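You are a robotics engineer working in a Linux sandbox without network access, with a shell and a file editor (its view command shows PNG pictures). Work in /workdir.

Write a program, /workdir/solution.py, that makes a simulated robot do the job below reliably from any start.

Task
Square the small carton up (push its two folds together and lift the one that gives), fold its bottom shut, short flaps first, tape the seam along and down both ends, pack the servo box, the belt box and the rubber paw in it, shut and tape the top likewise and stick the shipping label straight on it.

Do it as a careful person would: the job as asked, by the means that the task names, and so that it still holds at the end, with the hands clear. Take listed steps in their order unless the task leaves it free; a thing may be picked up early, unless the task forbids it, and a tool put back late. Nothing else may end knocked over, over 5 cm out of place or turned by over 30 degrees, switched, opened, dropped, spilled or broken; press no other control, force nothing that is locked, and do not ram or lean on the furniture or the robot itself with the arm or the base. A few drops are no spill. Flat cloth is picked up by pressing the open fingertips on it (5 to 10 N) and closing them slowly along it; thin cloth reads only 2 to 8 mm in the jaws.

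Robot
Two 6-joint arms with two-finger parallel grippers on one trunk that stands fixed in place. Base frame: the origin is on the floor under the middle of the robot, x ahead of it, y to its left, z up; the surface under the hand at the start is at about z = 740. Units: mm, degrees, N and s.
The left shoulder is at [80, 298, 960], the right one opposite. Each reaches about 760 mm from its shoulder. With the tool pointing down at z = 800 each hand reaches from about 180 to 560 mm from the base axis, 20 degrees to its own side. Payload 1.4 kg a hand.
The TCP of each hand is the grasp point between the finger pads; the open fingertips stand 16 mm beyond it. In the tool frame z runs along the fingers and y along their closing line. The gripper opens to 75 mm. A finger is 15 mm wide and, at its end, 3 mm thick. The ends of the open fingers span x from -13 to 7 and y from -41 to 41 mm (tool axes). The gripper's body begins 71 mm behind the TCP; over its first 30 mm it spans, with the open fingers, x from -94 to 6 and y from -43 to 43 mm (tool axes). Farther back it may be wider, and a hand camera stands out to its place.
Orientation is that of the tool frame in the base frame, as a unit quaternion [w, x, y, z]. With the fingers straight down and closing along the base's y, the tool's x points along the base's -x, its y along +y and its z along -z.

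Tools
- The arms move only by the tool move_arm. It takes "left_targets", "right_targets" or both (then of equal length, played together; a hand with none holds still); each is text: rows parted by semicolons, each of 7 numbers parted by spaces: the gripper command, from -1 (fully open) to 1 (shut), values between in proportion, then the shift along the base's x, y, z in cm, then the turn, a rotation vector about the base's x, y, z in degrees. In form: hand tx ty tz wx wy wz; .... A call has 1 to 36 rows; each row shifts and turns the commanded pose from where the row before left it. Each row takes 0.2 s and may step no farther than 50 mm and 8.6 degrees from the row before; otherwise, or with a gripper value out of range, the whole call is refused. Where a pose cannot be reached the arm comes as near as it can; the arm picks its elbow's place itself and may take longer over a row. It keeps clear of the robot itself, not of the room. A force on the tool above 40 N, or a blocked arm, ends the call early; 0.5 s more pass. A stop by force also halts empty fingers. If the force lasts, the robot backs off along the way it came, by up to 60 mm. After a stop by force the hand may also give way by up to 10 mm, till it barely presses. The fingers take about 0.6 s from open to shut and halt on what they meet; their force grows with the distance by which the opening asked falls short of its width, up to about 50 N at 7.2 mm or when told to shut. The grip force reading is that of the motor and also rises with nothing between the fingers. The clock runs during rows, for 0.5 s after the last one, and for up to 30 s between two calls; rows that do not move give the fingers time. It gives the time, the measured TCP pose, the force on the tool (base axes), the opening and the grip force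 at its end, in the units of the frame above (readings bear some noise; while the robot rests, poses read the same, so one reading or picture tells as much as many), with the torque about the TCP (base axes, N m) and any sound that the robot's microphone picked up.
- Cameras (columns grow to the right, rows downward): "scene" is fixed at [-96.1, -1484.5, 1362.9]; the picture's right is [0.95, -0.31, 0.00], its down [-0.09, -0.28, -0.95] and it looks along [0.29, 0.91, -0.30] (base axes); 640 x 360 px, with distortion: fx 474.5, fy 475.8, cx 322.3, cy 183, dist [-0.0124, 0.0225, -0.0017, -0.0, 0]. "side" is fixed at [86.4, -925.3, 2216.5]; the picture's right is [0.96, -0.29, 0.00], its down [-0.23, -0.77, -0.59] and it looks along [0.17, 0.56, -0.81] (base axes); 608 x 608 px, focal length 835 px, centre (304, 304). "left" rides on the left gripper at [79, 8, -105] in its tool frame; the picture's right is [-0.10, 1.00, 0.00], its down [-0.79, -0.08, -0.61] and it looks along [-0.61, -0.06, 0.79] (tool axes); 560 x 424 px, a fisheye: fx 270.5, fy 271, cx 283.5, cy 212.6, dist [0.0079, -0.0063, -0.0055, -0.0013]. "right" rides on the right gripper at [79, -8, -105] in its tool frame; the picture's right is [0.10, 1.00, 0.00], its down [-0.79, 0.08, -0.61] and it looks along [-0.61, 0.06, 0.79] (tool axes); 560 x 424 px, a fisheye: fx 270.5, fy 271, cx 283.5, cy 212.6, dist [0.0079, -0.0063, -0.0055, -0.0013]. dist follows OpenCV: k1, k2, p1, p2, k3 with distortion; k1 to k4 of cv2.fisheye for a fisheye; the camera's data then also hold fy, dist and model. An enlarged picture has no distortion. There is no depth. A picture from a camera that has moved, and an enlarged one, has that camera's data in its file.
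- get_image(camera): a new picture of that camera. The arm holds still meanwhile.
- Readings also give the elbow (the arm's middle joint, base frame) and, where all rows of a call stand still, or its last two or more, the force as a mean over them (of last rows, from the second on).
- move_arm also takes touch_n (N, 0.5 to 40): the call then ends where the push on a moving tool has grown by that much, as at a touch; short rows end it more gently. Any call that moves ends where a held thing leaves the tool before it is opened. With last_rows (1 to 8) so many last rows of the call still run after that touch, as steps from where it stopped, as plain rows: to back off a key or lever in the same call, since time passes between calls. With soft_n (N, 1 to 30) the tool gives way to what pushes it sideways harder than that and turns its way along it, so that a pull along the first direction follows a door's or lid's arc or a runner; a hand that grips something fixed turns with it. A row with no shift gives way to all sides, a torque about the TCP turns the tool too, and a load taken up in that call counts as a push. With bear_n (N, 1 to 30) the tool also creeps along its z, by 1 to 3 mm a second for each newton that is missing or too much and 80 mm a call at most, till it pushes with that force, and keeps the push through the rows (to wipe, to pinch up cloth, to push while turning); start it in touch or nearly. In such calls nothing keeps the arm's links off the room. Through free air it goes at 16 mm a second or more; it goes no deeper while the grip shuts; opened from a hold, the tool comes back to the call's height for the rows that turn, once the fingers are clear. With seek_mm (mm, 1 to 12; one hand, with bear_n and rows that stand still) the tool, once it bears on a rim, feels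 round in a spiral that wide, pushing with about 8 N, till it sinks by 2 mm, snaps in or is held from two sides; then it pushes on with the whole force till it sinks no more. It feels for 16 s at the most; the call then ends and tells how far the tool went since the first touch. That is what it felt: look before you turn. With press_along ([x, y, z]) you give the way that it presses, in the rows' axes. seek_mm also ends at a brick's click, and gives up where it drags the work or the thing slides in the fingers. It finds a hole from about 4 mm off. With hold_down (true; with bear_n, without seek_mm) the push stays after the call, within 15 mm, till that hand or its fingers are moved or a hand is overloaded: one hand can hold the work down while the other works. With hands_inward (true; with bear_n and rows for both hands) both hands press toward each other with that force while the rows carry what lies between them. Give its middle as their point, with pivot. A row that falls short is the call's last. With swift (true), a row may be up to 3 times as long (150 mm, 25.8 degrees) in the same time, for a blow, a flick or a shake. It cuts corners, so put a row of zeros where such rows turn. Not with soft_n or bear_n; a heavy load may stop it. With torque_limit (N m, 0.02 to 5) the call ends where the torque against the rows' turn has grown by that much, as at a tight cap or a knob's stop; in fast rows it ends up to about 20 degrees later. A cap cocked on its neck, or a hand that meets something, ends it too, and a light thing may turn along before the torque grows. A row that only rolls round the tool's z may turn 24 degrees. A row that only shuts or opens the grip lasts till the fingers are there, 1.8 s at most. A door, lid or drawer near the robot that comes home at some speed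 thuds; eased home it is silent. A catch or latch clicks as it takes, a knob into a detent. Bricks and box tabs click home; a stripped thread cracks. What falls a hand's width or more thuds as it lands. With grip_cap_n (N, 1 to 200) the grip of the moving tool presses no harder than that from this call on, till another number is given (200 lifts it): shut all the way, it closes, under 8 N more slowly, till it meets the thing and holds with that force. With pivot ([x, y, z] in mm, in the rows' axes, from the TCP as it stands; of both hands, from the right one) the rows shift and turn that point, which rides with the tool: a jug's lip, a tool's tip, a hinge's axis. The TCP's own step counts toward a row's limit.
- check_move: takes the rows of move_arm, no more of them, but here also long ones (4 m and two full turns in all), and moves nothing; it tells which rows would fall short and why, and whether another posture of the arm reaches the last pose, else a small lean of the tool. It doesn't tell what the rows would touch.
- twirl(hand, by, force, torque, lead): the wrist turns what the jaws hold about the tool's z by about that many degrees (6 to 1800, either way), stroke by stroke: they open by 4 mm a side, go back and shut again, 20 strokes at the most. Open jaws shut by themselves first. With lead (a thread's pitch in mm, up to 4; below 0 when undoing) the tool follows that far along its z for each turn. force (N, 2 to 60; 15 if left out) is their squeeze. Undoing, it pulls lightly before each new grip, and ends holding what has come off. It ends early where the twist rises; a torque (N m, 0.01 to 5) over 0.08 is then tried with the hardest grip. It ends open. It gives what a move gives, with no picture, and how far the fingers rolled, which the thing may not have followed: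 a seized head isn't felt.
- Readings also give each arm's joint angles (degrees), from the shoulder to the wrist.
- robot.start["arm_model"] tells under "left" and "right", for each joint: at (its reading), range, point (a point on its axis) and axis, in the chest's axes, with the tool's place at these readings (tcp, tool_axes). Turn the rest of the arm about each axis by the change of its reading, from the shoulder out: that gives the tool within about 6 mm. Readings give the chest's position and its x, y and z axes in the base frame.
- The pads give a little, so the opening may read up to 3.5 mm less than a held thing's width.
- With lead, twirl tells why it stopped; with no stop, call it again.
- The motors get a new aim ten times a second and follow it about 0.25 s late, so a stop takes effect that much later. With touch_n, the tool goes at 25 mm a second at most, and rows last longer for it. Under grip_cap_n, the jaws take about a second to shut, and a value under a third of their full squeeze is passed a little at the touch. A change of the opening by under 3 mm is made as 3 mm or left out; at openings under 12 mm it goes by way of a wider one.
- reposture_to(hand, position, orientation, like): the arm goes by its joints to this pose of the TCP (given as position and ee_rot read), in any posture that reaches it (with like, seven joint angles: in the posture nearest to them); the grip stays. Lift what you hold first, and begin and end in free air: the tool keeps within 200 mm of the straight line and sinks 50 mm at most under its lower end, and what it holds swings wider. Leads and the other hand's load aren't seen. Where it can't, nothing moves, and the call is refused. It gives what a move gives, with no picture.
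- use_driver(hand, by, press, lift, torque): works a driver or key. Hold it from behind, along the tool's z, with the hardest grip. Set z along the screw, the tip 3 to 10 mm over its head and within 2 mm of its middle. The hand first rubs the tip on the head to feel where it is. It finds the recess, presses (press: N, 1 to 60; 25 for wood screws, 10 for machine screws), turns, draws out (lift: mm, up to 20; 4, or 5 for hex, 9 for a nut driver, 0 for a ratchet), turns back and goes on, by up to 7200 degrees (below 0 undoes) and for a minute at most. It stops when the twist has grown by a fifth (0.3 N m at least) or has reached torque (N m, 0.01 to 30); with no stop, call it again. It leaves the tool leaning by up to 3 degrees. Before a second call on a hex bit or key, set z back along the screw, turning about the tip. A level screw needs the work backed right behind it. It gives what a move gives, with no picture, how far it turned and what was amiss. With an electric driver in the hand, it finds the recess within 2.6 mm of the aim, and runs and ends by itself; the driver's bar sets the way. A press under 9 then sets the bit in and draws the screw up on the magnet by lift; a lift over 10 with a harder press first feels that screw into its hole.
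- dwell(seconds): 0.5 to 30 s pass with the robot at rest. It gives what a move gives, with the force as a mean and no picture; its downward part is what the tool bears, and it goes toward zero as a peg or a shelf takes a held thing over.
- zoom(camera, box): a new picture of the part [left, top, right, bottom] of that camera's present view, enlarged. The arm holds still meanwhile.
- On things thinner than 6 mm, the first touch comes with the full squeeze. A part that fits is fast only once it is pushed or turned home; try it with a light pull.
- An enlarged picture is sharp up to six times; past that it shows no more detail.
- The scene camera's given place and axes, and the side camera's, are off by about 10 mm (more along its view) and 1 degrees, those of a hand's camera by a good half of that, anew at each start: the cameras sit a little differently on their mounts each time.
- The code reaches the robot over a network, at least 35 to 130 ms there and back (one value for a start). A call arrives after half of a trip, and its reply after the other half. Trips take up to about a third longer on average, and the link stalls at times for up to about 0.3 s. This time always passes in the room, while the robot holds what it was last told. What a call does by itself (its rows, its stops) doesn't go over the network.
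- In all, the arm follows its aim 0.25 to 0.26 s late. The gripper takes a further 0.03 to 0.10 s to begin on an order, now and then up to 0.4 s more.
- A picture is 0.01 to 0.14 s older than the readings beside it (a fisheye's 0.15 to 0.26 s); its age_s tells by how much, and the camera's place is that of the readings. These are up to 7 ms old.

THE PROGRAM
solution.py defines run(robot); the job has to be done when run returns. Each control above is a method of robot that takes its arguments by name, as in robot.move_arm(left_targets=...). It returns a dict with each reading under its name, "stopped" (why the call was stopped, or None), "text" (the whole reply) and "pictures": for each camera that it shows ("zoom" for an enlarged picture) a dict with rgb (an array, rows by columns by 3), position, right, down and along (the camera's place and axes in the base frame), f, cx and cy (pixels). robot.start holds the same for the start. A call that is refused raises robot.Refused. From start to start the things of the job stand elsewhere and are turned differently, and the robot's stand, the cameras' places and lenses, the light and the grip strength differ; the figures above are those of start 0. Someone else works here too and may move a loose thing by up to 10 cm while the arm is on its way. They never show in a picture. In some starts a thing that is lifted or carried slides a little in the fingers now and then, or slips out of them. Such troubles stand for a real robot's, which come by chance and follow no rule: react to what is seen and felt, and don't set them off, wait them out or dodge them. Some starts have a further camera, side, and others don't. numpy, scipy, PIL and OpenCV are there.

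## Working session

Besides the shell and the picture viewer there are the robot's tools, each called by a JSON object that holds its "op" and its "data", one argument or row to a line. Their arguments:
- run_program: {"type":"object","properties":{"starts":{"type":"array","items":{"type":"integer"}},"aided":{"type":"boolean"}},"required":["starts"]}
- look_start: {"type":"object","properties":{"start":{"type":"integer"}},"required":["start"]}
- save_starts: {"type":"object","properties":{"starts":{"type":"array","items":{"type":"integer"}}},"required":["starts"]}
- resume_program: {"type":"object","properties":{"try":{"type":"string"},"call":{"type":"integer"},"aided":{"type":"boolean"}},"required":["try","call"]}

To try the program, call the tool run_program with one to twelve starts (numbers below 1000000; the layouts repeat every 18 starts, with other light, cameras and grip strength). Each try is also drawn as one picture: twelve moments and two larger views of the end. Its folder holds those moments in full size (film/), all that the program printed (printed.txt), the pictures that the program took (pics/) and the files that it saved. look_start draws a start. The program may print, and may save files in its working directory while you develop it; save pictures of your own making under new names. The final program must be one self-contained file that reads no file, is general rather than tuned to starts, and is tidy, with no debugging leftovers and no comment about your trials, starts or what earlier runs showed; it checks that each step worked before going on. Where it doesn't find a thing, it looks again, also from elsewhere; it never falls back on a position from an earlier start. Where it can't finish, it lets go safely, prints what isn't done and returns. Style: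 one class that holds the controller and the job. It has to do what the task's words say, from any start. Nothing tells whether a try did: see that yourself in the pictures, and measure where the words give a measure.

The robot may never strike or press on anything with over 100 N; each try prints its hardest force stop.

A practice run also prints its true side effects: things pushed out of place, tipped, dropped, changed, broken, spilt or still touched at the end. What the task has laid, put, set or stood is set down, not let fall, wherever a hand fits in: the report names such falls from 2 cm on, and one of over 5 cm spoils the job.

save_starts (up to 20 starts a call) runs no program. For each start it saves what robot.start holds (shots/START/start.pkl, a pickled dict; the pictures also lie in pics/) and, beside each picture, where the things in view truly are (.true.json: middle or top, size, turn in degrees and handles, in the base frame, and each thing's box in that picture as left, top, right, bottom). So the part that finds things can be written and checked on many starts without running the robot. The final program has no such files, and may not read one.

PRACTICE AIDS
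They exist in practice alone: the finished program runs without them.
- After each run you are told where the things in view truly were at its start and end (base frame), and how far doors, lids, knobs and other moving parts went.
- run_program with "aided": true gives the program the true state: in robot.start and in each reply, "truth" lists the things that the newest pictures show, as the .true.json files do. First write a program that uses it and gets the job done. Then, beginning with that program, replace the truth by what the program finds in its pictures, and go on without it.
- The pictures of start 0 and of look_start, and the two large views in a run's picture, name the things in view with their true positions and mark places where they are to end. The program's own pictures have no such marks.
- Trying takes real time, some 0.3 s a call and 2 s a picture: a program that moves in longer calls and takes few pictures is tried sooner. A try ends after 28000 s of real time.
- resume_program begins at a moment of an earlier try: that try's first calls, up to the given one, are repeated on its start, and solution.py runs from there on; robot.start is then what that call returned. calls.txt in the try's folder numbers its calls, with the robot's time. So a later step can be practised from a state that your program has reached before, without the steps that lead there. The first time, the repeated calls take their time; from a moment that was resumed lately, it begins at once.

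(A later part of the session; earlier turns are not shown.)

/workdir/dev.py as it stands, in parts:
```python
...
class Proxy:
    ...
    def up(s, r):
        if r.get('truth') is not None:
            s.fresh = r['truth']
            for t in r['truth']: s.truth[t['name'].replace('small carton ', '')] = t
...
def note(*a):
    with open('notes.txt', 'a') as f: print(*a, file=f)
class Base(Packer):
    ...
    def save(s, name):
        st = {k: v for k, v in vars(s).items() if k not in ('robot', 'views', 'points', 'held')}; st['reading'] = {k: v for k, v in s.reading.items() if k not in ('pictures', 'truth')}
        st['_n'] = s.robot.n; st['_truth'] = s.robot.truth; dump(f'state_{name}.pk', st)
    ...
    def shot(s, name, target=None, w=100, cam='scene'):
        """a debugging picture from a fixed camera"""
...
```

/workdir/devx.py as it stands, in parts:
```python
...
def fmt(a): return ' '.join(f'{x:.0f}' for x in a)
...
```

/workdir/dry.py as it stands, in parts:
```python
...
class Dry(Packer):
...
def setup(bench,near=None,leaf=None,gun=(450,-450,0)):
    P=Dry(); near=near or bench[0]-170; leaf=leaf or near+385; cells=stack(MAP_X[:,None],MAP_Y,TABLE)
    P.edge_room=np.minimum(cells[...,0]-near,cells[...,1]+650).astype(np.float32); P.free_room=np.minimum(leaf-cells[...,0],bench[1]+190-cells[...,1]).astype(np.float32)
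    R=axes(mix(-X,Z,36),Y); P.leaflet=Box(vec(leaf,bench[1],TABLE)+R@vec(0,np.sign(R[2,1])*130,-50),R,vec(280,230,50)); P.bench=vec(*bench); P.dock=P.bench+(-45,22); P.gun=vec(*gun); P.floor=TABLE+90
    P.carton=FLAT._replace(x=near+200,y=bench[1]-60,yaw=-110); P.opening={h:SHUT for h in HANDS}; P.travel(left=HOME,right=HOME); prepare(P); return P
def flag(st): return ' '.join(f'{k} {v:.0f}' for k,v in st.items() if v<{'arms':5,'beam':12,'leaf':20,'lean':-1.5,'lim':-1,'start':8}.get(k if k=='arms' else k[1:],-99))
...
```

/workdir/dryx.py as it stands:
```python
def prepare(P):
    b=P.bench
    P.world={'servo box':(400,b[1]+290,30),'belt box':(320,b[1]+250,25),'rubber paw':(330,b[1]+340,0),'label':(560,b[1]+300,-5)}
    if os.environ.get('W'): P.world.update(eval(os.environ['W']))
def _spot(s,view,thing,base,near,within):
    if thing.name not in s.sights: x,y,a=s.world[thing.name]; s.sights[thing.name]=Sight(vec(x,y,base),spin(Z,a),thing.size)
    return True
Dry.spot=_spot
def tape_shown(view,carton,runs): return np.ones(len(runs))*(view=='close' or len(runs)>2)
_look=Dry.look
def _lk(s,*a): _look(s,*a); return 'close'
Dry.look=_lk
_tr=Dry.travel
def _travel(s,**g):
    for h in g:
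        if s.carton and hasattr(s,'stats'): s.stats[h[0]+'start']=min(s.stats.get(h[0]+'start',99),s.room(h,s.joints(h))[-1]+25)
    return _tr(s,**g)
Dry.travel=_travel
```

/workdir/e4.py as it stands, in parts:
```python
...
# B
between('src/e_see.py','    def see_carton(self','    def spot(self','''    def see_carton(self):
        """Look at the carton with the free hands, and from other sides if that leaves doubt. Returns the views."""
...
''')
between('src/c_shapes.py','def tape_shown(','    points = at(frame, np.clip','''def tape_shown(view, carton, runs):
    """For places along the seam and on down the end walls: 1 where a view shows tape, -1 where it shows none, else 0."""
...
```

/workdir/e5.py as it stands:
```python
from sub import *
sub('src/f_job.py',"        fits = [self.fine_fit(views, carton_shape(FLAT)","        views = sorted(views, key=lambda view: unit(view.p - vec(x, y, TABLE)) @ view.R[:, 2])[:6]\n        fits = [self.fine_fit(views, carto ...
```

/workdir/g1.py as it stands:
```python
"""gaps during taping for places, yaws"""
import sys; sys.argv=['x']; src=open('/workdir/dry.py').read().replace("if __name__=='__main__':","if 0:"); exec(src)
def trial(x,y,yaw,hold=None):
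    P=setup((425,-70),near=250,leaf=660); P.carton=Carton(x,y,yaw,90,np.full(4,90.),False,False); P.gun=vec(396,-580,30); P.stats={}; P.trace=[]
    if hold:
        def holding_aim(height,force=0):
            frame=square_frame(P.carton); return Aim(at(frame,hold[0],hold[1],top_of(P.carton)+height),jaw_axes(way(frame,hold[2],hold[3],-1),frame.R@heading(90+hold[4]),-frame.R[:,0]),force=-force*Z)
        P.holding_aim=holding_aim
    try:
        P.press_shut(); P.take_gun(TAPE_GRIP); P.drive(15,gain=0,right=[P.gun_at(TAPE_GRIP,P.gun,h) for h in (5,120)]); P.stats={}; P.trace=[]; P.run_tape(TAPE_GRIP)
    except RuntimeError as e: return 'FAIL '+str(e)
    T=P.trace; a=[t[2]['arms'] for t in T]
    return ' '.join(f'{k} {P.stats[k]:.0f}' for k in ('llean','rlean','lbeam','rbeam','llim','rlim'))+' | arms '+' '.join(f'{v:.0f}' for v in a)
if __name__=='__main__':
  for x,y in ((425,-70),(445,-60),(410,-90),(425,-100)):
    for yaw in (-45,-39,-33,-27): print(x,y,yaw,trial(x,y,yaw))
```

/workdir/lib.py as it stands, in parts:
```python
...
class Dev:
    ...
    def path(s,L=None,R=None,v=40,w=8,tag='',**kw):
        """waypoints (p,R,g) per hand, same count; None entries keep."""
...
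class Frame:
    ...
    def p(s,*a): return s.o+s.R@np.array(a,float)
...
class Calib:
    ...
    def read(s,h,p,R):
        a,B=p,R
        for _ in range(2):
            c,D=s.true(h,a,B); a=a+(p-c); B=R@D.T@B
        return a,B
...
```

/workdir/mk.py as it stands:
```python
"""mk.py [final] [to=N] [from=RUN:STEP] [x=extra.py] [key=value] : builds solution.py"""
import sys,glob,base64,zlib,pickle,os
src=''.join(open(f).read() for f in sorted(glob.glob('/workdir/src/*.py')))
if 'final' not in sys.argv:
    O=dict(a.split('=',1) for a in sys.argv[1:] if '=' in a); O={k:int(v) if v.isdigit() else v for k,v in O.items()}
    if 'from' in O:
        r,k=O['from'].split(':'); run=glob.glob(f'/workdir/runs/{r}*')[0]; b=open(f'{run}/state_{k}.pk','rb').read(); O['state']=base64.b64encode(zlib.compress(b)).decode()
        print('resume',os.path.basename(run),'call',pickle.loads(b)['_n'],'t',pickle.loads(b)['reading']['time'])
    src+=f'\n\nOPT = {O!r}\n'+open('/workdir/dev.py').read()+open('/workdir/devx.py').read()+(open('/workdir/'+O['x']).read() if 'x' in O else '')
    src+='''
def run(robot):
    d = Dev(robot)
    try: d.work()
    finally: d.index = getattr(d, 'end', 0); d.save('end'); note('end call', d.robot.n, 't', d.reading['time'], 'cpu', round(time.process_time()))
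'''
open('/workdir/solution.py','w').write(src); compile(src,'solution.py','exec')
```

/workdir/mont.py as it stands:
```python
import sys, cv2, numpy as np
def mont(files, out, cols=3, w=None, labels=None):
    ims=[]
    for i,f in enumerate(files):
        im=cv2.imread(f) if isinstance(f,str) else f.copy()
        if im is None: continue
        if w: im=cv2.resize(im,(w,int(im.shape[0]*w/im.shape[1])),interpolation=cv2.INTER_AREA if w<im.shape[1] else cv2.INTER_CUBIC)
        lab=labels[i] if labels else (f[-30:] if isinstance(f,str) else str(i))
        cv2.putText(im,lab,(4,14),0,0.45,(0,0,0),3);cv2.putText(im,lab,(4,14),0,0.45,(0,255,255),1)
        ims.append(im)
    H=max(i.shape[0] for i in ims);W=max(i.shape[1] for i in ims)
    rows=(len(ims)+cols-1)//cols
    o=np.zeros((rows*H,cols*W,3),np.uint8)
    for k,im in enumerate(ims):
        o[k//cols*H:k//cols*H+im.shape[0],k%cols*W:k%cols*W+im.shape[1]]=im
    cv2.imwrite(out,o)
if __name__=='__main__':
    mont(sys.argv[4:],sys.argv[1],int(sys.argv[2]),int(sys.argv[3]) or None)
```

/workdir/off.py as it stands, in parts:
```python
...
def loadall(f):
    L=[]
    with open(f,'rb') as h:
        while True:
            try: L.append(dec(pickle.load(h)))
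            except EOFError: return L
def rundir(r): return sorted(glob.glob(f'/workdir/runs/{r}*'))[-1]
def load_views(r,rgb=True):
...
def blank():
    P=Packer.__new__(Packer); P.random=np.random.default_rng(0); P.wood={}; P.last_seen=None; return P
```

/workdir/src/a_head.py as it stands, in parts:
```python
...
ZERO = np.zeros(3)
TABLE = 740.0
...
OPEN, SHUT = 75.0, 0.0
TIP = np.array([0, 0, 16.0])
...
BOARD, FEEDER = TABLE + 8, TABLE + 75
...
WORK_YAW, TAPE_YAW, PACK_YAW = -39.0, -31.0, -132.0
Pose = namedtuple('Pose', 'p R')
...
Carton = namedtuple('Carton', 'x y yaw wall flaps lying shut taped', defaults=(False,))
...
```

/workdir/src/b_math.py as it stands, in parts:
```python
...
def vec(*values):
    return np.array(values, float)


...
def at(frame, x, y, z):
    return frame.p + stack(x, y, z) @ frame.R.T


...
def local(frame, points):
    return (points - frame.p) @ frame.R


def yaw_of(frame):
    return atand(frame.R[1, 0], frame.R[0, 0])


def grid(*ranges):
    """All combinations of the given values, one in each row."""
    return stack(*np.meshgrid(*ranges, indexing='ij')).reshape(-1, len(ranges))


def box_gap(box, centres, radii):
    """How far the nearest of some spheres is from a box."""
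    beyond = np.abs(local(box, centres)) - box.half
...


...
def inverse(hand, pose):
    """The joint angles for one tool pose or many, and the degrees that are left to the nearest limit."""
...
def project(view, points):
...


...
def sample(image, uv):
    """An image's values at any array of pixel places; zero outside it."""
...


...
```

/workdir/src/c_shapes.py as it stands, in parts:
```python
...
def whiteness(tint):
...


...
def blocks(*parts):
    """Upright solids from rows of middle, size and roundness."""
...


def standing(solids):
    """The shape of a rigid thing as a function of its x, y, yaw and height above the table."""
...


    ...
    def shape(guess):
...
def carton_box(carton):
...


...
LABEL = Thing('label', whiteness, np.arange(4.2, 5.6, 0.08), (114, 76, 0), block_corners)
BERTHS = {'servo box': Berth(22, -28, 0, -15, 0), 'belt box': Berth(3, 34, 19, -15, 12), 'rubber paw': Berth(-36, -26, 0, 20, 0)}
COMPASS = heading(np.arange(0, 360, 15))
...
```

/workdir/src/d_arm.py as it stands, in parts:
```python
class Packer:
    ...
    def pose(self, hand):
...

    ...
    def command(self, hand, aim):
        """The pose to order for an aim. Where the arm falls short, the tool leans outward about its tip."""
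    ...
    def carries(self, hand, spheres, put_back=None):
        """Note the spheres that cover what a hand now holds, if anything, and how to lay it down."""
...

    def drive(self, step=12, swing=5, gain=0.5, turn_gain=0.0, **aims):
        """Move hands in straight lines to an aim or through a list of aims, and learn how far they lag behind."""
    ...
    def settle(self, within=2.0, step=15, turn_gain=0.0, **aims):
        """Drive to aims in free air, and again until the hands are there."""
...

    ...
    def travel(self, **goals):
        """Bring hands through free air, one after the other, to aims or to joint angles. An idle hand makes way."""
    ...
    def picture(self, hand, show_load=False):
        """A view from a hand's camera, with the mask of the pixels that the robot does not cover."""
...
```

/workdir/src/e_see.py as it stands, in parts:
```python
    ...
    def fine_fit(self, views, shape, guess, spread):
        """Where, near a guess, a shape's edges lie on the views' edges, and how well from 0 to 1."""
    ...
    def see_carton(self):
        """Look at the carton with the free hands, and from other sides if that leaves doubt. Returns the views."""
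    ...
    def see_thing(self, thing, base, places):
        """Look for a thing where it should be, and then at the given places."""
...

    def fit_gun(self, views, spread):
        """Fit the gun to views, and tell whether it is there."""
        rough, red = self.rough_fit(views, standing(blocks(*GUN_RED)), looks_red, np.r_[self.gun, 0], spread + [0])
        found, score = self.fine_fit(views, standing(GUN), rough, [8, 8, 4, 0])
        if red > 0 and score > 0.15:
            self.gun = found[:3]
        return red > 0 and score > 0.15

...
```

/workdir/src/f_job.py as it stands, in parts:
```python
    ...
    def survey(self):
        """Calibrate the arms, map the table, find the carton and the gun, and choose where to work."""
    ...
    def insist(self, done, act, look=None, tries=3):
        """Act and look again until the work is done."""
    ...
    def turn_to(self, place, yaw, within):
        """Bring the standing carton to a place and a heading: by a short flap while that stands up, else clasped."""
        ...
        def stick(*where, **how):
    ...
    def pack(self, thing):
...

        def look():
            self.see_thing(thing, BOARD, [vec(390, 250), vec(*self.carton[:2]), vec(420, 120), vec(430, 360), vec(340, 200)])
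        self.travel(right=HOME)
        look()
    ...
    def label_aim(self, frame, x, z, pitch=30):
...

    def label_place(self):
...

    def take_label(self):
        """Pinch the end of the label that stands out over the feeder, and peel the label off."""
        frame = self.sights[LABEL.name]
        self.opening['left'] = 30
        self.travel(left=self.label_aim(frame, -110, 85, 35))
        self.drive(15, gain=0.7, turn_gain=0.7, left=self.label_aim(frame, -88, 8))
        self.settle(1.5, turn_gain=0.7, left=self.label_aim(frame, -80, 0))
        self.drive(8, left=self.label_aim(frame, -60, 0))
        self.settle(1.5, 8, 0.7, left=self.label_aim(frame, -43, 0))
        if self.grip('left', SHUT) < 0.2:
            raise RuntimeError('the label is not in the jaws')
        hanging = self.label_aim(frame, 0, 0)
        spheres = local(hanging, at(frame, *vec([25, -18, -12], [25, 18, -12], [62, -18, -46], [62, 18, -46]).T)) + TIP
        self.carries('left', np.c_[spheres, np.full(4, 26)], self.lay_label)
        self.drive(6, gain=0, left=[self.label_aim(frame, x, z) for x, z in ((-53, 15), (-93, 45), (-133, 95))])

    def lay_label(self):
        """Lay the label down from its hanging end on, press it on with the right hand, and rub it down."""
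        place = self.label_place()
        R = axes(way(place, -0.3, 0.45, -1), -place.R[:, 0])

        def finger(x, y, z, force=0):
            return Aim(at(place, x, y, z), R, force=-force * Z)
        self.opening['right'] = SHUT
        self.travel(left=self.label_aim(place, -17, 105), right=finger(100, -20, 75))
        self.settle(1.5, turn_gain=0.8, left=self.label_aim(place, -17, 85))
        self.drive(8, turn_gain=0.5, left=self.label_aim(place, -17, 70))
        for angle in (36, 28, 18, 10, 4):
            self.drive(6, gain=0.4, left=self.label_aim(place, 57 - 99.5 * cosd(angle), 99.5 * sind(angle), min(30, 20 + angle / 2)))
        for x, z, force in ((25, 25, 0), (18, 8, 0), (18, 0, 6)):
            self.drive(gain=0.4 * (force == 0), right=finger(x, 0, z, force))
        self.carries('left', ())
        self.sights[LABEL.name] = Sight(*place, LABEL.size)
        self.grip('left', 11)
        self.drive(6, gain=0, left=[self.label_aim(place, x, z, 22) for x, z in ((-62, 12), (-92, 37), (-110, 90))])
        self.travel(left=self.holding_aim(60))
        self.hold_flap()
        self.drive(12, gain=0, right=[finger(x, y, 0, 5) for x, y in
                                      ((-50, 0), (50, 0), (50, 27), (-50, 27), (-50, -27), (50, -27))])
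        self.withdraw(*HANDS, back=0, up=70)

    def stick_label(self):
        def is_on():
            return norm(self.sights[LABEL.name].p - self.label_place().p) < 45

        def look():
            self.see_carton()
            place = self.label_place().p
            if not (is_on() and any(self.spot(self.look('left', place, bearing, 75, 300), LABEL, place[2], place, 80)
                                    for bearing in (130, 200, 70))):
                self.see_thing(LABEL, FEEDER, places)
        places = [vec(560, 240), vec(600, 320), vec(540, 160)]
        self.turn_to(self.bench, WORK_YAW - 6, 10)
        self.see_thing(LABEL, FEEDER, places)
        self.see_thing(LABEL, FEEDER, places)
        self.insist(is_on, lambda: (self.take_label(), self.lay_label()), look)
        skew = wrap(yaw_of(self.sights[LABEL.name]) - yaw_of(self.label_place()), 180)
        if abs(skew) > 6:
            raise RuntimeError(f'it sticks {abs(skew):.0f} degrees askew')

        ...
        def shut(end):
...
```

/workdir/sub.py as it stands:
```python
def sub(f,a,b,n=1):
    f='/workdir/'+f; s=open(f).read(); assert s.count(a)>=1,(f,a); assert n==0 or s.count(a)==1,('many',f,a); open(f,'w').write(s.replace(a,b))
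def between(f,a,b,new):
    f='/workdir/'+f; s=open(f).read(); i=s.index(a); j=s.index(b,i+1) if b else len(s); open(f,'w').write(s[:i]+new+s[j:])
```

View /workdir/v/a.png

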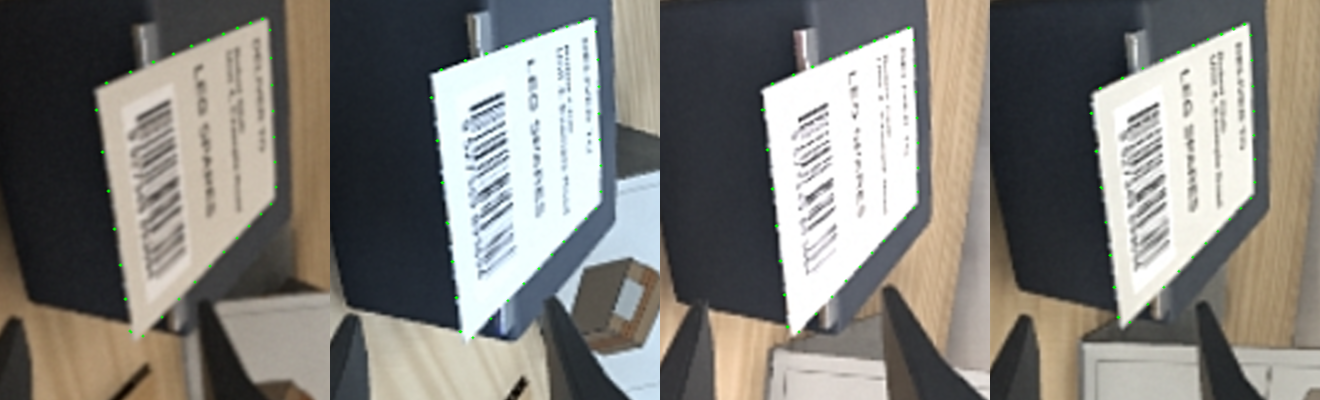

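```bash
cd /workdir; cat > e6.py <<'EOF'
from sub import *
between('src/f_job.py','''        frame = self.sights[LABEL.name]
        self.opening['left'] = 30''','''        if self.grip('left', SHUT) < 0.2''','''        frame = self.sights[LABEL.name]
        self.opening['left'] = 30
        self.travel(left=self.label_aim(frame, -110, 85, 35))
        self.settle(3, turn_gain=0.7, left=self.label_aim(frame, -95, 25))
        (x, y, _, height), score = self.fine_fit([self.picture('left')], standing(LABEL_SHEET),
                                                 np.r_[frame.p[:2], yaw_of(frame), frame.p[2] - TABLE], [7, 7, 1, 7])
        if score < 0.35:
            raise RuntimeError('the label is no longer where it was')
        frame = Pose(vec(x, y, TABLE + height), frame.R)
        self.settle(1.5, turn_gain=0.7, left=self.label_aim(frame, -75, 0))
        self.settle(1.5, 8, 0.7, left=self.label_aim(frame, -44, 0))
''')
sub('src/c_shapes.py',"BERTHS = {","LABEL_SHEET = blocks((ZERO, (*LABEL.size[:2], 0.3), False))\nBERTHS = {")
EOF
python3 e6.py; cat > x4.py <<'EOF'
class Dev(Dev):
    def grip(s,h,o,**k):
        if s.robot.tag=='close': a=at(s.pose(h),*TIP); s.picture('left')
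        w=super().grip(h,o,**k)
        if s.robot.tag=='close': s.picture('left'); note('closed',w,at(s.pose(h),*TIP)-a,s.reading['left_wrist_force']); s.shot('shut',target=s.sights['label'].p-40*X,w=30)
        return w
    def work(s):
        s.survey(); s.save('1'); s.robot.tag='label'
        places = [vec(560, 240), vec(600, 320), vec(540, 160)]
        s.see_thing(LABEL, FEEDER, places); s.see_thing(LABEL, FEEDER, places); frame=s.sights['label']; s.save('2')
        s.robot.tag='close'
        try: s.take_label()
        except RuntimeError as e: note(e)
        s.picture('left'); s.shot('up',target=frame.p-90*X+40*Z,w=45)
EOF
python3 mk.py x=x4.py
```

```text
(no output)
```

{"op": "run_program", "data": {
  "starts": [25,33,43],
  "aided": false
}}

```text
start 25: the program ran to its end; ended at 157 s after 66 calls; force stops 0; side effects: parcel label is still touched; picture: runs/071_start25/film.png
truly, at the start (base frame, mm): small carton middle [489.0, -31.0, 742.0], turned -83.0 degrees; servo box middle [396.0, 315.0, 764.0], turned -91.0 degrees; small carton inside top [447.0, -37.0, 818.0], turned -83.0 degrees; belt box middle [475.0, 258.0, 761.0], turned -96.0 degrees; rubber paw middle [391.0, 211.0, 764.0], turned 86.0 degrees; shipping label middle [657.0, 262.0, 815.0], turned -120.0 degrees; small carton left bottom flap middle [403.0, -7.0, 748.0], turned to 0.0 degrees (shut 90.0, open 0.0); small carton front bottom flap middle [404.0, -42.0, 742.0], turned to 0.0 degrees (shut 90.0, open 0.0); small carton back bottom flap middle [423.0, -191.0, 751.0], turned to 0.0 degrees (shut 90.0, open 0.0); small carton left wall middle [485.0, 4.0, 748.0], turned to 2.0 degrees (shut 90.0, open 0.0); small carton right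 bottom flap middle [431.0, -225.0, 744.0], turned to -0.0 degrees (shut 90.0, open 0.0); shop rag middle [133.0, 822.0, 961.0], its own corners [[244.0, 708.0, 961.0], [249.0, 926.0, 961.0], [29.0, 932.0, 961.0], [24.0, 714.0, 961.0]], 100% lying open; top tool chest drawer middle [-50.0, 667.0, 872.0], slid to 0.0 (shut 0.0, open 375.0); small carton back wall middle [508.0, -180.0, 751.0], turned to 178.0 degrees (shut 90.0, open 0.0); small carton right wall middle [513.0, -215.0, 744.0], turned to 2.0 degrees (shut 90.0, open 0.0); small carton left top flap middle [566.0, 14.0, 748.0], turned to 0.0 degrees (shut 90.0, open 0.0)
truly, at the end (base frame, mm): small carton middle [489.0, -31.0, 742.0], turned -83.0 degrees; servo box middle [396.0, 315.0, 764.0], turned -91.0 degrees; small carton inside top [447.0, -37.0, 818.0], turned -83.0 degrees; belt box middle [475.0, 258.0, 761.0], turned -96.0 degrees; rubber paw middle [391.0, 211.0, 764.0], turned 86.0 degrees; shipping label middle [661.0, 263.0, 824.0], turned -121.0 degrees; label feeder middle [679.0, 249.0, 777.0], turned -120.0 degrees; order board middle [431.0, 261.0, 744.0], turned -94.0 degrees; teal t-shirt middle [689.0, 479.0, 772.0], its own corners (two of the hem, then the upper outer ends) [[604.0, 465.0, 742.0], [681.0, 483.0, 741.0], [737.0, 381.0, 741.0], [632.0, 553.0, 741.0]], the middle of its top edge [779.0, 452.0, 742.0], 20% lying open; small carton back bottom flap middle [423.0, -191.0, 751.0], turned to 0.0 degrees (shut 90.0, open 0.0); small carton right bottom flap middle [431.0, -225.0, 744.0], turned to -0.0 degrees (shut 90.0, open 0.0); small carton back wall middle [508.0, -180.0, 751.0], turned to 178.0 degrees (shut 90.0, open 0.0); small carton right wall middle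 [513.0, -215.0, 744.0], turned to 2.0 degrees (shut 90.0, open 0.0); small carton front bottom flap middle [404.0, -42.0, 742.0], turned to 0.0 degrees (shut 90.0, open 0.0); small carton back top flap middle [594.0, -169.0, 751.0], turned to 0.0 degrees (shut 90.0, open 0.0); small carton right top flap middle [595.0, -204.0, 744.0], turned to -0.0 degrees (shut 90.0, open 0.0)
truly, parts that move: small carton left bottom flap turns from 90 (shut) to 0 (open) degrees: 0 at the start, 0 to 0 on the way, 0 at the end; small carton front bottom flap turns from 90 (shut) to 0 (open) degrees: 0 at the start, 0 to 0 on the way, 0 at the end; small carton back bottom flap turns from 90 (shut) to 0 (open) degrees: 0 at the start, 0 to 0 on the way, 0 at the end; small carton left wall turns from 90 (shut) to 0 (open) degrees: 2 at the start, 2 to 2 on the way, 2 at the end; small carton right bottom flap turns from 90 (shut) to 0 (open) degrees: -0 at the start, -0 to -0 on the way, -0 at the end; top tool chest drawer slides from 0 (shut) to 375 (open) mm: 0 at the start, 0 to 0 on the way, 0 at the end; small carton back wall turns from 90 (shut) to 0 (open) degrees: 178 at the start, 178 to 178 on the way, 178 at the end; small carton right wall turns from 90 (shut) to 0 (open) degrees: 2 at the start, 2 to 2 on the way, 2 at the end

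start 33: the program ran to its end; ended at 172 s after 69 calls; force stops 0; side effects: parcel label is still touched; picture: runs/071_start33/film.png
truly, at the start (base frame, mm): small carton middle [447.0, -85.0, 742.0], turned -97.0 degrees; servo box middle [377.0, 294.0, 764.0], turned -86.0 degrees; small carton inside top [406.0, -80.0, 818.0], turned -97.0 degrees; belt box middle [460.0, 244.0, 761.0], turned -91.0 degrees; rubber paw middle [381.0, 190.0, 764.0], turned 91.0 degrees; shipping label middle [586.0, 211.0, 815.0], turned -72.0 degrees; small carton left bottom flap middle [370.0, -40.0, 748.0], turned to 0.0 degrees (shut 90.0, open 0.0); small carton front bottom flap middle [362.0, -75.0, 742.0], turned to 0.0 degrees (shut 90.0, open 0.0); order board middle [416.0, 243.0, 744.0], turned -89.0 degrees; small carton left wall middle [452.0, -51.0, 748.0], turned to 2.0 degrees (shut 90.0, open 0.0); small carton back bottom flap middle [343.0, -223.0, 751.0], turned to 0.0 degrees (shut 90.0, open 0.0); small carton right bottom flap middle [342.0, -259.0, 744.0], turned to -0.0 degrees (shut 90.0, open 0.0); small carton back wall middle [429.0, -234.0, 751.0], turned to 178.0 degrees (shut 90.0, open 0.0); small carton left top flap middle [534.0, -61.0, 748.0], turned to 0.0 degrees (shut 90.0, open 0.0); small carton front top flap middle [533.0, -96.0, 742.0], turned to 0.0 degrees (shut 90.0, open 0.0); small carton right wall middle [424.0, -269.0, 744.0], turned to 2.0 degrees (shut 90.0, open 0.0)
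truly, at the end (base frame, mm): small carton middle [447.0, -85.0, 742.0], turned -97.0 degrees; servo box middle [377.0, 294.0, 764.0], turned -86.0 degrees; small carton inside top [406.0, -80.0, 818.0], turned -97.0 degrees; belt box middle [460.0, 244.0, 761.0], turned -91.0 degrees; rubber paw middle [381.0, 190.0, 764.0], turned 91.0 degrees; shipping label middle [493.0, 181.0, 873.0], turned -74.0 degrees; order board middle [416.0, 243.0, 744.0], turned -89.0 degrees; label feeder middle [610.0, 219.0, 777.0], turned -72.0 degrees; small carton back bottom flap middle [343.0, -223.0, 751.0], turned to 0.0 degrees (shut 90.0, open 0.0); small carton back wall middle [429.0, -234.0, 751.0], turned to 178.0 degrees (shut 90.0, open 0.0); small carton right bottom flap middle [342.0, -259.0, 744.0], turned to -0.0 degrees (shut 90.0, open 0.0); small carton right wall middle [424.0, -269.0, 744.0], turned to 2.0 degrees (shut 90.0, open 0.0); small carton left wall middle [452.0, -51.0, 748.0], turned to 2.0 degrees (shut 90.0, open 0.0); small carton left bottom flap middle [370.0, -40.0, 748.0], turned to 0.0 degrees (shut 90.0, open 0.0); small carton back top flap middle [514.0, -245.0, 751.0], turned to 0.0 degrees (shut 90.0, open 0.0); small carton right top flap middle [506.0, -279.0, 744.0], turned to -0.0 degrees (shut 90.0, open 0.0)
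truly, parts that move: small carton left bottom flap turns from 90 (shut) to 0 (open) degrees: 0 at the start, 0 to 0 on the way, 0 at the end; small carton front bottom flap turns from 90 (shut) to 0 (open) degrees: 0 at the start, 0 to 0 on the way, 0 at the end; small carton left wall turns from 90 (shut) to 0 (open) degrees: 2 at the start, 2 to 2 on the way, 2 at the end; small carton back bottom flap turns from 90 (shut) to 0 (open) degrees: 0 at the start, 0 to 0 on the way, 0 at the end; small carton right bottom flap turns from 90 (shut) to 0 (open) degrees: -0 at the start, -0 to -0 on the way, -0 at the end; small carton back wall turns from 90 (shut) to 0 (open) degrees: 178 at the start, 178 to 178 on the way, 178 at the end; small carton left top flap turns from 90 (shut) to 0 (open) degrees: 0 at the start, 0 to 0 on the way, 0 at the end; small carton front top flap turns from 90 (shut) to 0 (open) degrees: 0 at the start, 0 to 0 on the way, 0 at the end

start 43: the program ran to its end; ended at 159 s after 65 calls; force stops 0; side effects: parcel label is still touched; picture: runs/071_start43/film.png
truly, at the start (base frame, mm): small carton middle [489.0, -31.0, 742.0], turned -83.0 degrees; servo box middle [396.0, 315.0, 764.0], turned -91.0 degrees; small carton inside top [447.0, -36.0, 818.0], turned -83.0 degrees; belt box middle [475.0, 258.0, 761.0], turned -96.0 degrees; rubber paw middle [391.0, 212.0, 764.0], turned 86.0 degrees; shipping label middle [657.0, 262.0, 815.0], turned -120.0 degrees; order board middle [431.0, 261.0, 744.0], turned -94.0 degrees; small carton left bottom flap middle [403.0, -7.0, 748.0], turned to 0.0 degrees (shut 90.0, open 0.0); small carton front bottom flap middle [404.0, -42.0, 742.0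], turned to 0.0 degrees (shut 90.0, open 0.0); small carton left wall middle [485.0, 4.0, 748.0], turned to 2.0 degrees (shut 90.0, open 0.0); small carton back bottom flap middle [423.0, -191.0, 751.0], turned to 0.0 degrees (shut 90.0, open 0.0); small carton right bottom flap middle [431.0, -225.0, 744.0], turned to -0.0 degrees (shut 90.0, open 0.0); small carton back wall middle [508.0, -180.0, 751.0], turned to 178.0 degrees (shut 90.0, open 0.0); small carton left top flap middle [566.0, 14.0, 748.0], turned to 0.0 degrees (shut 90.0, open 0.0); small carton front top flap middle [575.0, -20.0, 742.0], turned to 0.0 degrees (shut 90.0, open 0.0); small carton right wall middle [513.0, -215.0, 744.0], turned to 2.0 degrees (shut 90.0, open 0.0)
truly, at the end (base frame, mm): servo box middle [396.0, 315.0, 764.0], turned -91.0 degrees; small carton inside top [447.0, -36.0, 818.0], turned -83.0 degrees; belt box middle [475.0, 258.0, 761.0], turned -96.0 degrees; rubber paw middle [391.0, 212.0, 764.0], turned 86.0 degrees; shipping label middle [662.0, 263.0, 824.0], turned -120.0 degrees; label feeder middle [679.0, 249.0, 777.0], turned -120.0 degrees; order board middle [431.0, 261.0, 744.0], turned -94.0 degrees; teal t-shirt middle [689.0, 480.0, 772.0], its own corners (two of the hem, then the upper outer ends) [[603.0, 465.0, 742.0], [681.0, 484.0, 741.0], [737.0, 381.0, 741.0], [632.0, 554.0, 741.0]], the middle of its top edge [778.0, 452.0, 742.0], 20% lying open; small carton back bottom flap middle [423.0, -191.0, 751.0], turned to 0.0 degrees (shut 90.0, open 0.0); small carton right bottom flap middle [431.0, -225.0, 744.0], turned to -0.0 degrees (shut 90.0, open 0.0); small carton back wall middle [508.0, -180.0, 751.0], turned to 178.0 degrees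 (shut 90.0, open 0.0); small carton right wall middle [513.0, -215.0, 744.0], turned to 2.0 degrees (shut 90.0, open 0.0); small carton front bottom flap middle [404.0, -42.0, 742.0], turned to 0.0 degrees (shut 90.0, open 0.0); small carton back top flap middle [594.0, -168.0, 751.0], turned to 0.0 degrees (shut 90.0, open 0.0); small carton right top flap middle [595.0, -204.0, 744.0], turned to -0.0 degrees (shut 90.0, open 0.0); small carton left bottom flap middle [403.0, -7.0, 748.0], turned to 0.0 degrees (shut 90.0, open 0.0)
truly, parts that move: small carton left bottom flap turns from 90 (shut) to 0 (open) degrees: 0 at the start, 0 to 0 on the way, 0 at the end; small carton front bottom flap turns from 90 (shut) to 0 (open) degrees: 0 at the start, 0 to 0 on the way, 0 at the end; small carton left wall turns from 90 (shut) to 0 (open) degrees: 2 at the start, 2 to 2 on the way, 2 at the end; small carton back bottom flap turns from 90 (shut) to 0 (open) degrees: 0 at the start, 0 to 0 on the way, 0 at the end; small carton right bottom flap turns from 90 (shut) to 0 (open) degrees: -0 at the start, -0 to -0 on the way, -0 at the end; small carton back wall turns from 90 (shut) to 0 (open) degrees: 178 at the start, 178 to 178 on the way, 178 at the end; small carton left top flap turns from 90 (shut) to 0 (open) degrees: 0 at the start, 0 to 0 on the way, 0 at the end; small carton front top flap turns from 90 (shut) to 0 (open) degrees: 0 at the start, 0 to 0 on the way, 0 at the end
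```

```bash
cd /workdir; for r in 25 33 43; do grep -v "spot\|carton\|gun" runs/071_start$r/notes.txt | cut -c1-120;  grep take_label runs/071_start$r/moves.txt | tail -4 | cut -c1-100; done; cat > t24.py <<'EOF'
exec(open('/workdir/off.py').read())
rows=[]
for d in sorted(glob.glob(f'/workdir/runs/{sys.argv[1]}*'))[:2]:
    V=[v for v in load_views(os.path.basename(d)) if v.tag=='close'][1:]; ims=[]
    for v in V:
        im=cv2.resize(v.rgb[:,:,::-1],None,fx=3,fy=3,interpolation=cv2.INTER_CUBIC); ims.append(im[600:1000,700:1060])
    z=[cv2.resize(cv2.imread(f),(711,400))[:,150:550] for f in sorted(glob.glob(d+'/*shut.jpg'))]
    rows.append(np.hstack(ims+z))
cv2.imwrite('/workdir/v/a.png',np.vstack(rows))
EOF
python3 t24.py 071
```

```text
closed 0.1 [ 6.4  1.  12.7] [-2.5, 1.3, 4.6]
64 shut wall ? b ? ? ? ? t ? ? ? ? None None None
the label is not in the jaws
66 up wall ? b ? ? ? ? t ? ? ? ? None None None
end call 66 t 156.6 cpu 25
56 take_label | l at 577 308 810 miss -1 1 -1 lag 1 -0 -2 -0 0 0 F 1 1 0 w 30.0 
57 take_label | l at 577 308 810 miss -1 0 -1 lag 0 -0 -3 0 0 0 F -3 0 2 w 30.0 
58 take_label | l at 602 295 811 miss 0 -1 -1 lag 1 -1 -4 0 0 0 F -1 1 1 w 30.0 
59 take_label | l at 602 294 809 miss 1 -0 0 lag 1 -1 -4 0 1 0 F -2 0 2 w 30.0 
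closed 0.2 [ 3.6  0.5 11. ] [-1.8, -0.6, 3.6]
66 shut wall ? b ? ? ? ? t ? ? ? ? None None None
69 up wall ? b ? ? ? ? t ? ? ? ? None None None
end call 69 t 171.6 cpu 30
59 take_label | l at 510 189 808 miss -0 -1 3 lag 0 -0 3 -0 -0 -0 F 1 -2 -1 w 29.9 
60 take_label | l at 539 197 818 miss -0 1 -7 lag 0 0 -3 0 0 -0 F -2 1 1 w 29.9 
61 take_label | l at 539 197 811 miss 0 1 0 lag 0 1 -2 0 0 -0 F -2 0 1 w 29.9 
67 take_label | l at 458 170 900 miss -3 -0 6 lag 0 1 -2 0 0 -0 F 1 -0 -1 w 0.2 
closed 0.0 [ 5.9  1.  14.5] [-2.8, 1.5, 3.9]
63 shut wall ? b ? ? ? ? t ? ? ? ? None None None
the label is not in the jaws
65 up wall ? b ? ? ? ? t ? ? ? ? None None None
end call 65 t 158.1 cpu 29
55 take_label | l at 575 307 810 miss 4 2 2 lag 2 -1 -1 -0 0 -0 F -3 -0 2 w 30.0 
56 take_label | l at 579 308 813 miss -0 0 -1 lag 1 -1 -2 -0 0 0 F -1 0 -0 w 30.0 
57 take_label | l at 607 294 814 miss -1 -0 -2 lag 1 -1 -4 -0 1 0 F -2 0 2 w 30.0 
58 take_label | l at 606 294 811 miss 0 0 1 lag 1 -1 -3 -0 0 0 F -1 0 0 w 30.0 
```

View /workdir/v/a.png

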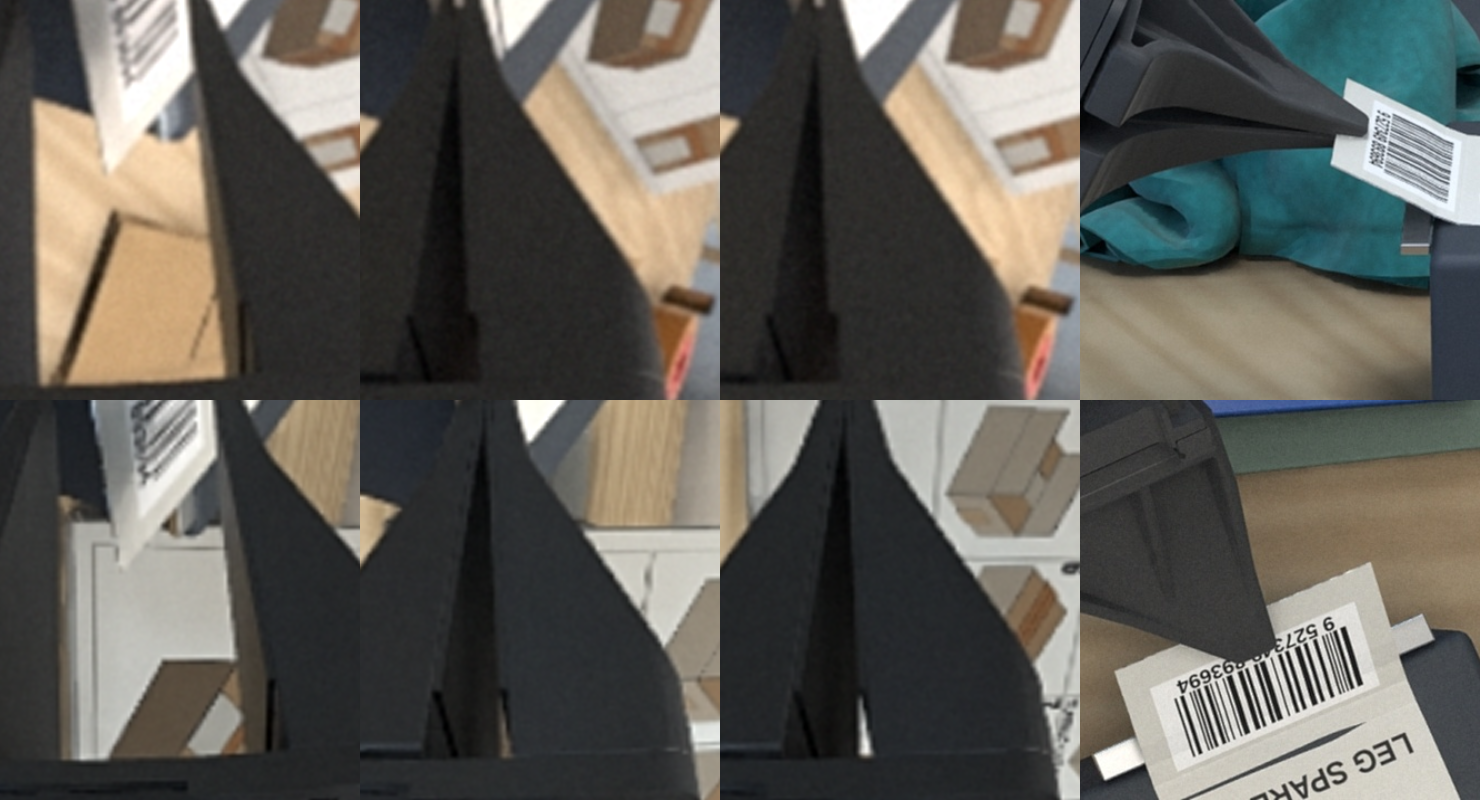

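```bash
cd /workdir; cat > t25.py <<'EOF'
exec(open('/workdir/off.py').read())
d=rundir('071_start33'); v=load_views('071_start33')[-1]
im=cv2.resize(v.rgb[:,:,::-1],None,fx=1.5,fy=1.5,interpolation=cv2.INTER_CUBIC)
z=cv2.imread(glob.glob(d+'/*up.jpg')[0]); z=cv2.resize(z,(636*z.shape[1]//z.shape[0],636))[:,:640]
cv2.imwrite('/workdir/v/a.png',np.hstack([im,z]))
EOF
python3 t25.py
```

```text
(no output)
```

View /workdir/v/a.png

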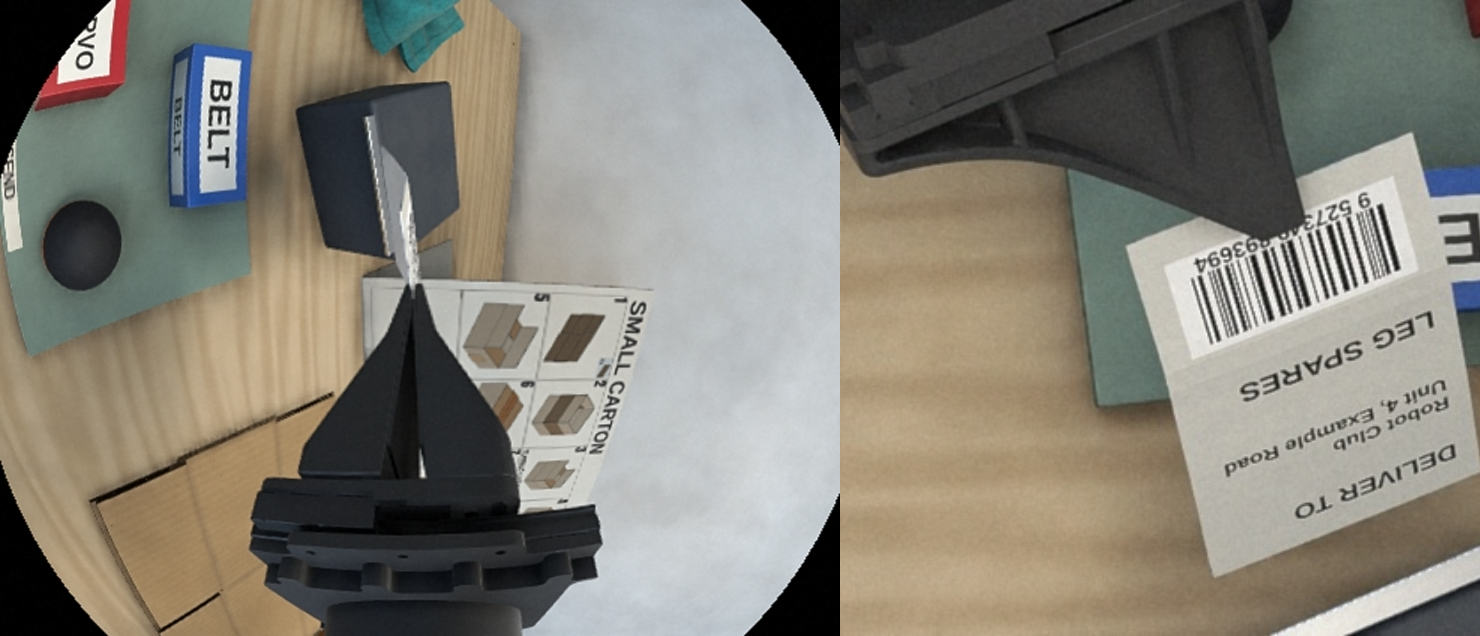

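```bash
cd /workdir; cat > e7.py <<'EOF'
from sub import *
between('src/f_job.py','    def take_label(self','    def lay_label(self','''    def label_bench(self):
        """The place nearest to the bench where the carton leaves the left hand room at the feeder."""
        poses = [self.command('left', self.label_aim(self.sights[LABEL.name], x, 0)) for x in (-95, -44)]
        spheres = self.spheres('left', np.array([inverse('left', pose)[0] for pose in poses]))
        for x, y in self.bench - grid(0, np.arange(0, 91, 10)):
            if box_gap(carton_box(self.carton._replace(x=x, y=y, yaw=WORK_YAW - 6)), *spheres).min() > 22:
                break
        return vec(x, y)

    def take_label(self):
        """Pinch the end of the label that stands out over the feeder, and peel the label off."""
        frame = self.sights[LABEL.name]
        self.opening['left'] = 30
        self.travel(left=self.label_aim(frame, -110, 85, 35))
        self.settle(3, turn_gain=0.7, left=self.label_aim(frame, -95, 25))
        frame = self.label_on_feeder(frame)
        if frame is None:
            raise RuntimeError('the label is no longer where it was')
        self.settle(1.5, turn_gain=0.7, left=self.label_aim(frame, -75, 0))
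        self.settle(1.5, 8, 0.7, left=self.label_aim(frame, -43, 0))
        self.grip('left', SHUT)
        self.drive(6, gain=0, left=[self.label_aim(frame, x, z) for x, z in ((-47, 14), (-93, 45), (-133, 95))])
        if self.label_on_feeder(frame):
            raise RuntimeError('the label has stayed on the feeder')
        hanging = at(frame, *vec([25, -18, -12], [25, 18, -12], [62, -18, -46], [62, 18, -46]).T)
        self.carries('left', np.c_[local(self.label_aim(frame, 0, 0), hanging) + TIP, np.full(4, 26)], self.lay_label)

''')
sub('src/f_job.py','''        self.turn_to(self.bench, WORK_YAW - 6, 10)
        self.see_thing(LABEL, FEEDER, places)
        self.see_thing(LABEL, FEEDER, places)
        self.insist(is_on, lambda: (self.take_label(), self.lay_label()), look)
''','''        self.see_thing(LABEL, FEEDER, places)
        self.see_thing(LABEL, FEEDER, places)
        self.insist(is_on, stick, look, tries=4)
''')
sub('src/f_job.py','''        def look():
            self.see_carton()
            place = self.label_place().p''','''        def stick():
            self.turn_to(self.label_bench(), WORK_YAW - 6, 5)
            self.take_label()
            self.lay_label()

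        def look():
            self.see_carton()
            place = self.label_place().p''')
sub('src/e_see.py','    def fit_gun(self','''    def label_on_feeder(self, near):
        """The label's frame as the left camera sees it from close by, or None if it does not lie there."""
        (x, y, _, height), score = self.fine_fit([self.picture('left')], standing(LABEL_SHEET),
                                                 np.r_[near.p[:2], yaw_of(near), near.p[2] - TABLE], [7, 7, 1, 7])
        return Pose(vec(x, y, TABLE + height), near.R) if score > 0.38 else None

    def fit_gun(self''')
open('dryx.py','a').write('''
def _lof(s,near): return near if s.opening['left'] else None
Dry.label_on_feeder=_lof
''')
EOF
python3 e7.py; python3 - <<'EOF'
exec(open('/workdir/off.py').read())
P=blank()
for r in ('071_start33','071_start25'):
    sg=loadall(rundir(r)+'/state_2.pk')[0]['sights']['label']
    print([round(P.fine_fit([v],standing(LABEL_SHEET),np.r_[sg.p[:2],yaw_of(sg),75],[7,7,1,7])[1],2) for v in load_views(r) if v.tag=='close'])
EOF
cat > g3.py <<'EOF'
from g1 import *
def trial(b,lab):
    P=setup(b,near=250,leaf=640); P.carton=Carton(*b,-31,90,np.full(4,90.),False,True,True); P.world['label']=lab; P.stats={}; P.trace=[]
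    try: P.stick_label()
    except RuntimeError as e: return 'FAIL '+str(e)
    return fmt(P.carton[:3])+' '+flag(P.stats)
for b,lab in (((425,-70),(559,215,26)),((425,-70),(549,205,28)),((425,-70),(586,211,18)),((425,-70),(577,178,-5)),((430,-70),(657,262,-30)),((425,-100),(532,199,-23)),((425,-70),(601,333,-24)),((425,-70),(507,179,0))): print(b,lab,trial(b,lab))
EOF
python3 g3.py
```

```text
[np.float64(0.58), np.float64(0.54), np.float64(0.4), np.float64(0.51)]
[np.float64(0.58), np.float64(0.56), np.float64(0.43), np.float64(0.45)]
(425, -70) (559, 215, 26) 425 -120 -45 rlean -4 arms 3
(425, -70) (549, 205, 28) 425 -140 -45 rlean -4 arms 3
(425, -70) (586, 211, 18) 425 -100 -45 rlean -4 arms 3
(425, -70) (577, 178, -5) 425 -70 -45 rlean -4 arms 3
(430, -70) (657, 262, -30) 430 -70 -45 rlean -4 arms 3
(425, -100) (532, 199, -23) 425 -100 -45 rlean -4 arms 3
(425, -70) (601, 333, -24) 425 -70 -45 rlean -4 arms 3 llean -14
(425, -70) (507, 179, 0) 425 -70 -45 rlean -4 arms 3
```

```bash
cd /workdir; python3 - <<'EOF'
exec(open('/workdir/off.py').read())
for r in ('071_start33','071_start25','070_start24','070_start28','070_start31','070_start35'):
    st=loadall(rundir(r)+'/state_2.pk')[0]; sg=st['sights']['label']; out=[]
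    for v in load_views(r):
        if v.tag=='close':
            w=whiteness(sample(v.tint,project(v,at(sg,*grid(np.linspace(0,45,6),np.linspace(-28,28,6),0).T)))-st['wood']['left']); out.append(np.percentile(w,(25,50,75)))
    print(r,*out)
EOF
cat >> g3.py <<'EOF'
for lab in ((601,333,-24),(590,345,-27),(600,320,0)):
  P=setup((425,-70),near=250,leaf=640); P.carton=Carton(425,-70,-45,90,np.full(4,90.),False,True,True); P.world['label']=lab; P.stats={}; P.trace=[]; P.stick_label()
  for f,a,st in P.trace:
    if st.get('llean',0)<-1: print(lab,f,a,st['llean'])
EOF
python3 g3.py | tail -n +9 | cut -c1-200
```

```text
071_start33 [5.4 5.5 5.5] [5.4 5.5 5.5] [5.4 5.6 5.6] [4.5 4.5 4.5]
071_start25 [5.4 5.5 5.6] [5.5 5.6 5.6] [5.4 5.5 5.6] [5.5 5.6 5.6]
070_start24 [5.3 5.4 5.4] [5.1 5.3 5.3] [5.2 5.3 5.4]
070_start28 [5.4 5.5 5.5] [5.4 5.5 5.5] [5.4 5.5 5.5]
070_start31 [5.5 5.6 5.6] [5.5 5.6 5.6] [5.5 5.6 5.6]
070_start35 [5.3 5.4 5.4] [5.3 5.4 5.5] [5.3 5.3 5.4]
(601, 333, -24) take_label {'left': (array([479., 387., 910.]), array([ -24.,   13.,  153.,  -52.,   48., -116.]))} -13.900221879499613Traceback (most recent call last):
  File "/workdir/g3.py", line 9, in <module>
    P=setup((425,-70),near=250,leaf=640); P.carton=Carton(425,-70,-45,90,np.full(4,90.),False,True,True); P.world['label']=lab; P.stats={}; P.trace=[]; P.stick_label()
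                                                                                                                                                        ~~~~~~~~~~~~~^^
  File "src", line 1889, in stick_label
  File "<string>", line 47, in insist
  File "src", line 1876, in stick
  File "src", line 1821, in label_bench
  File "src", line 735, in command
RuntimeError: the left hand cannot reach [505. 388. 815.]
```

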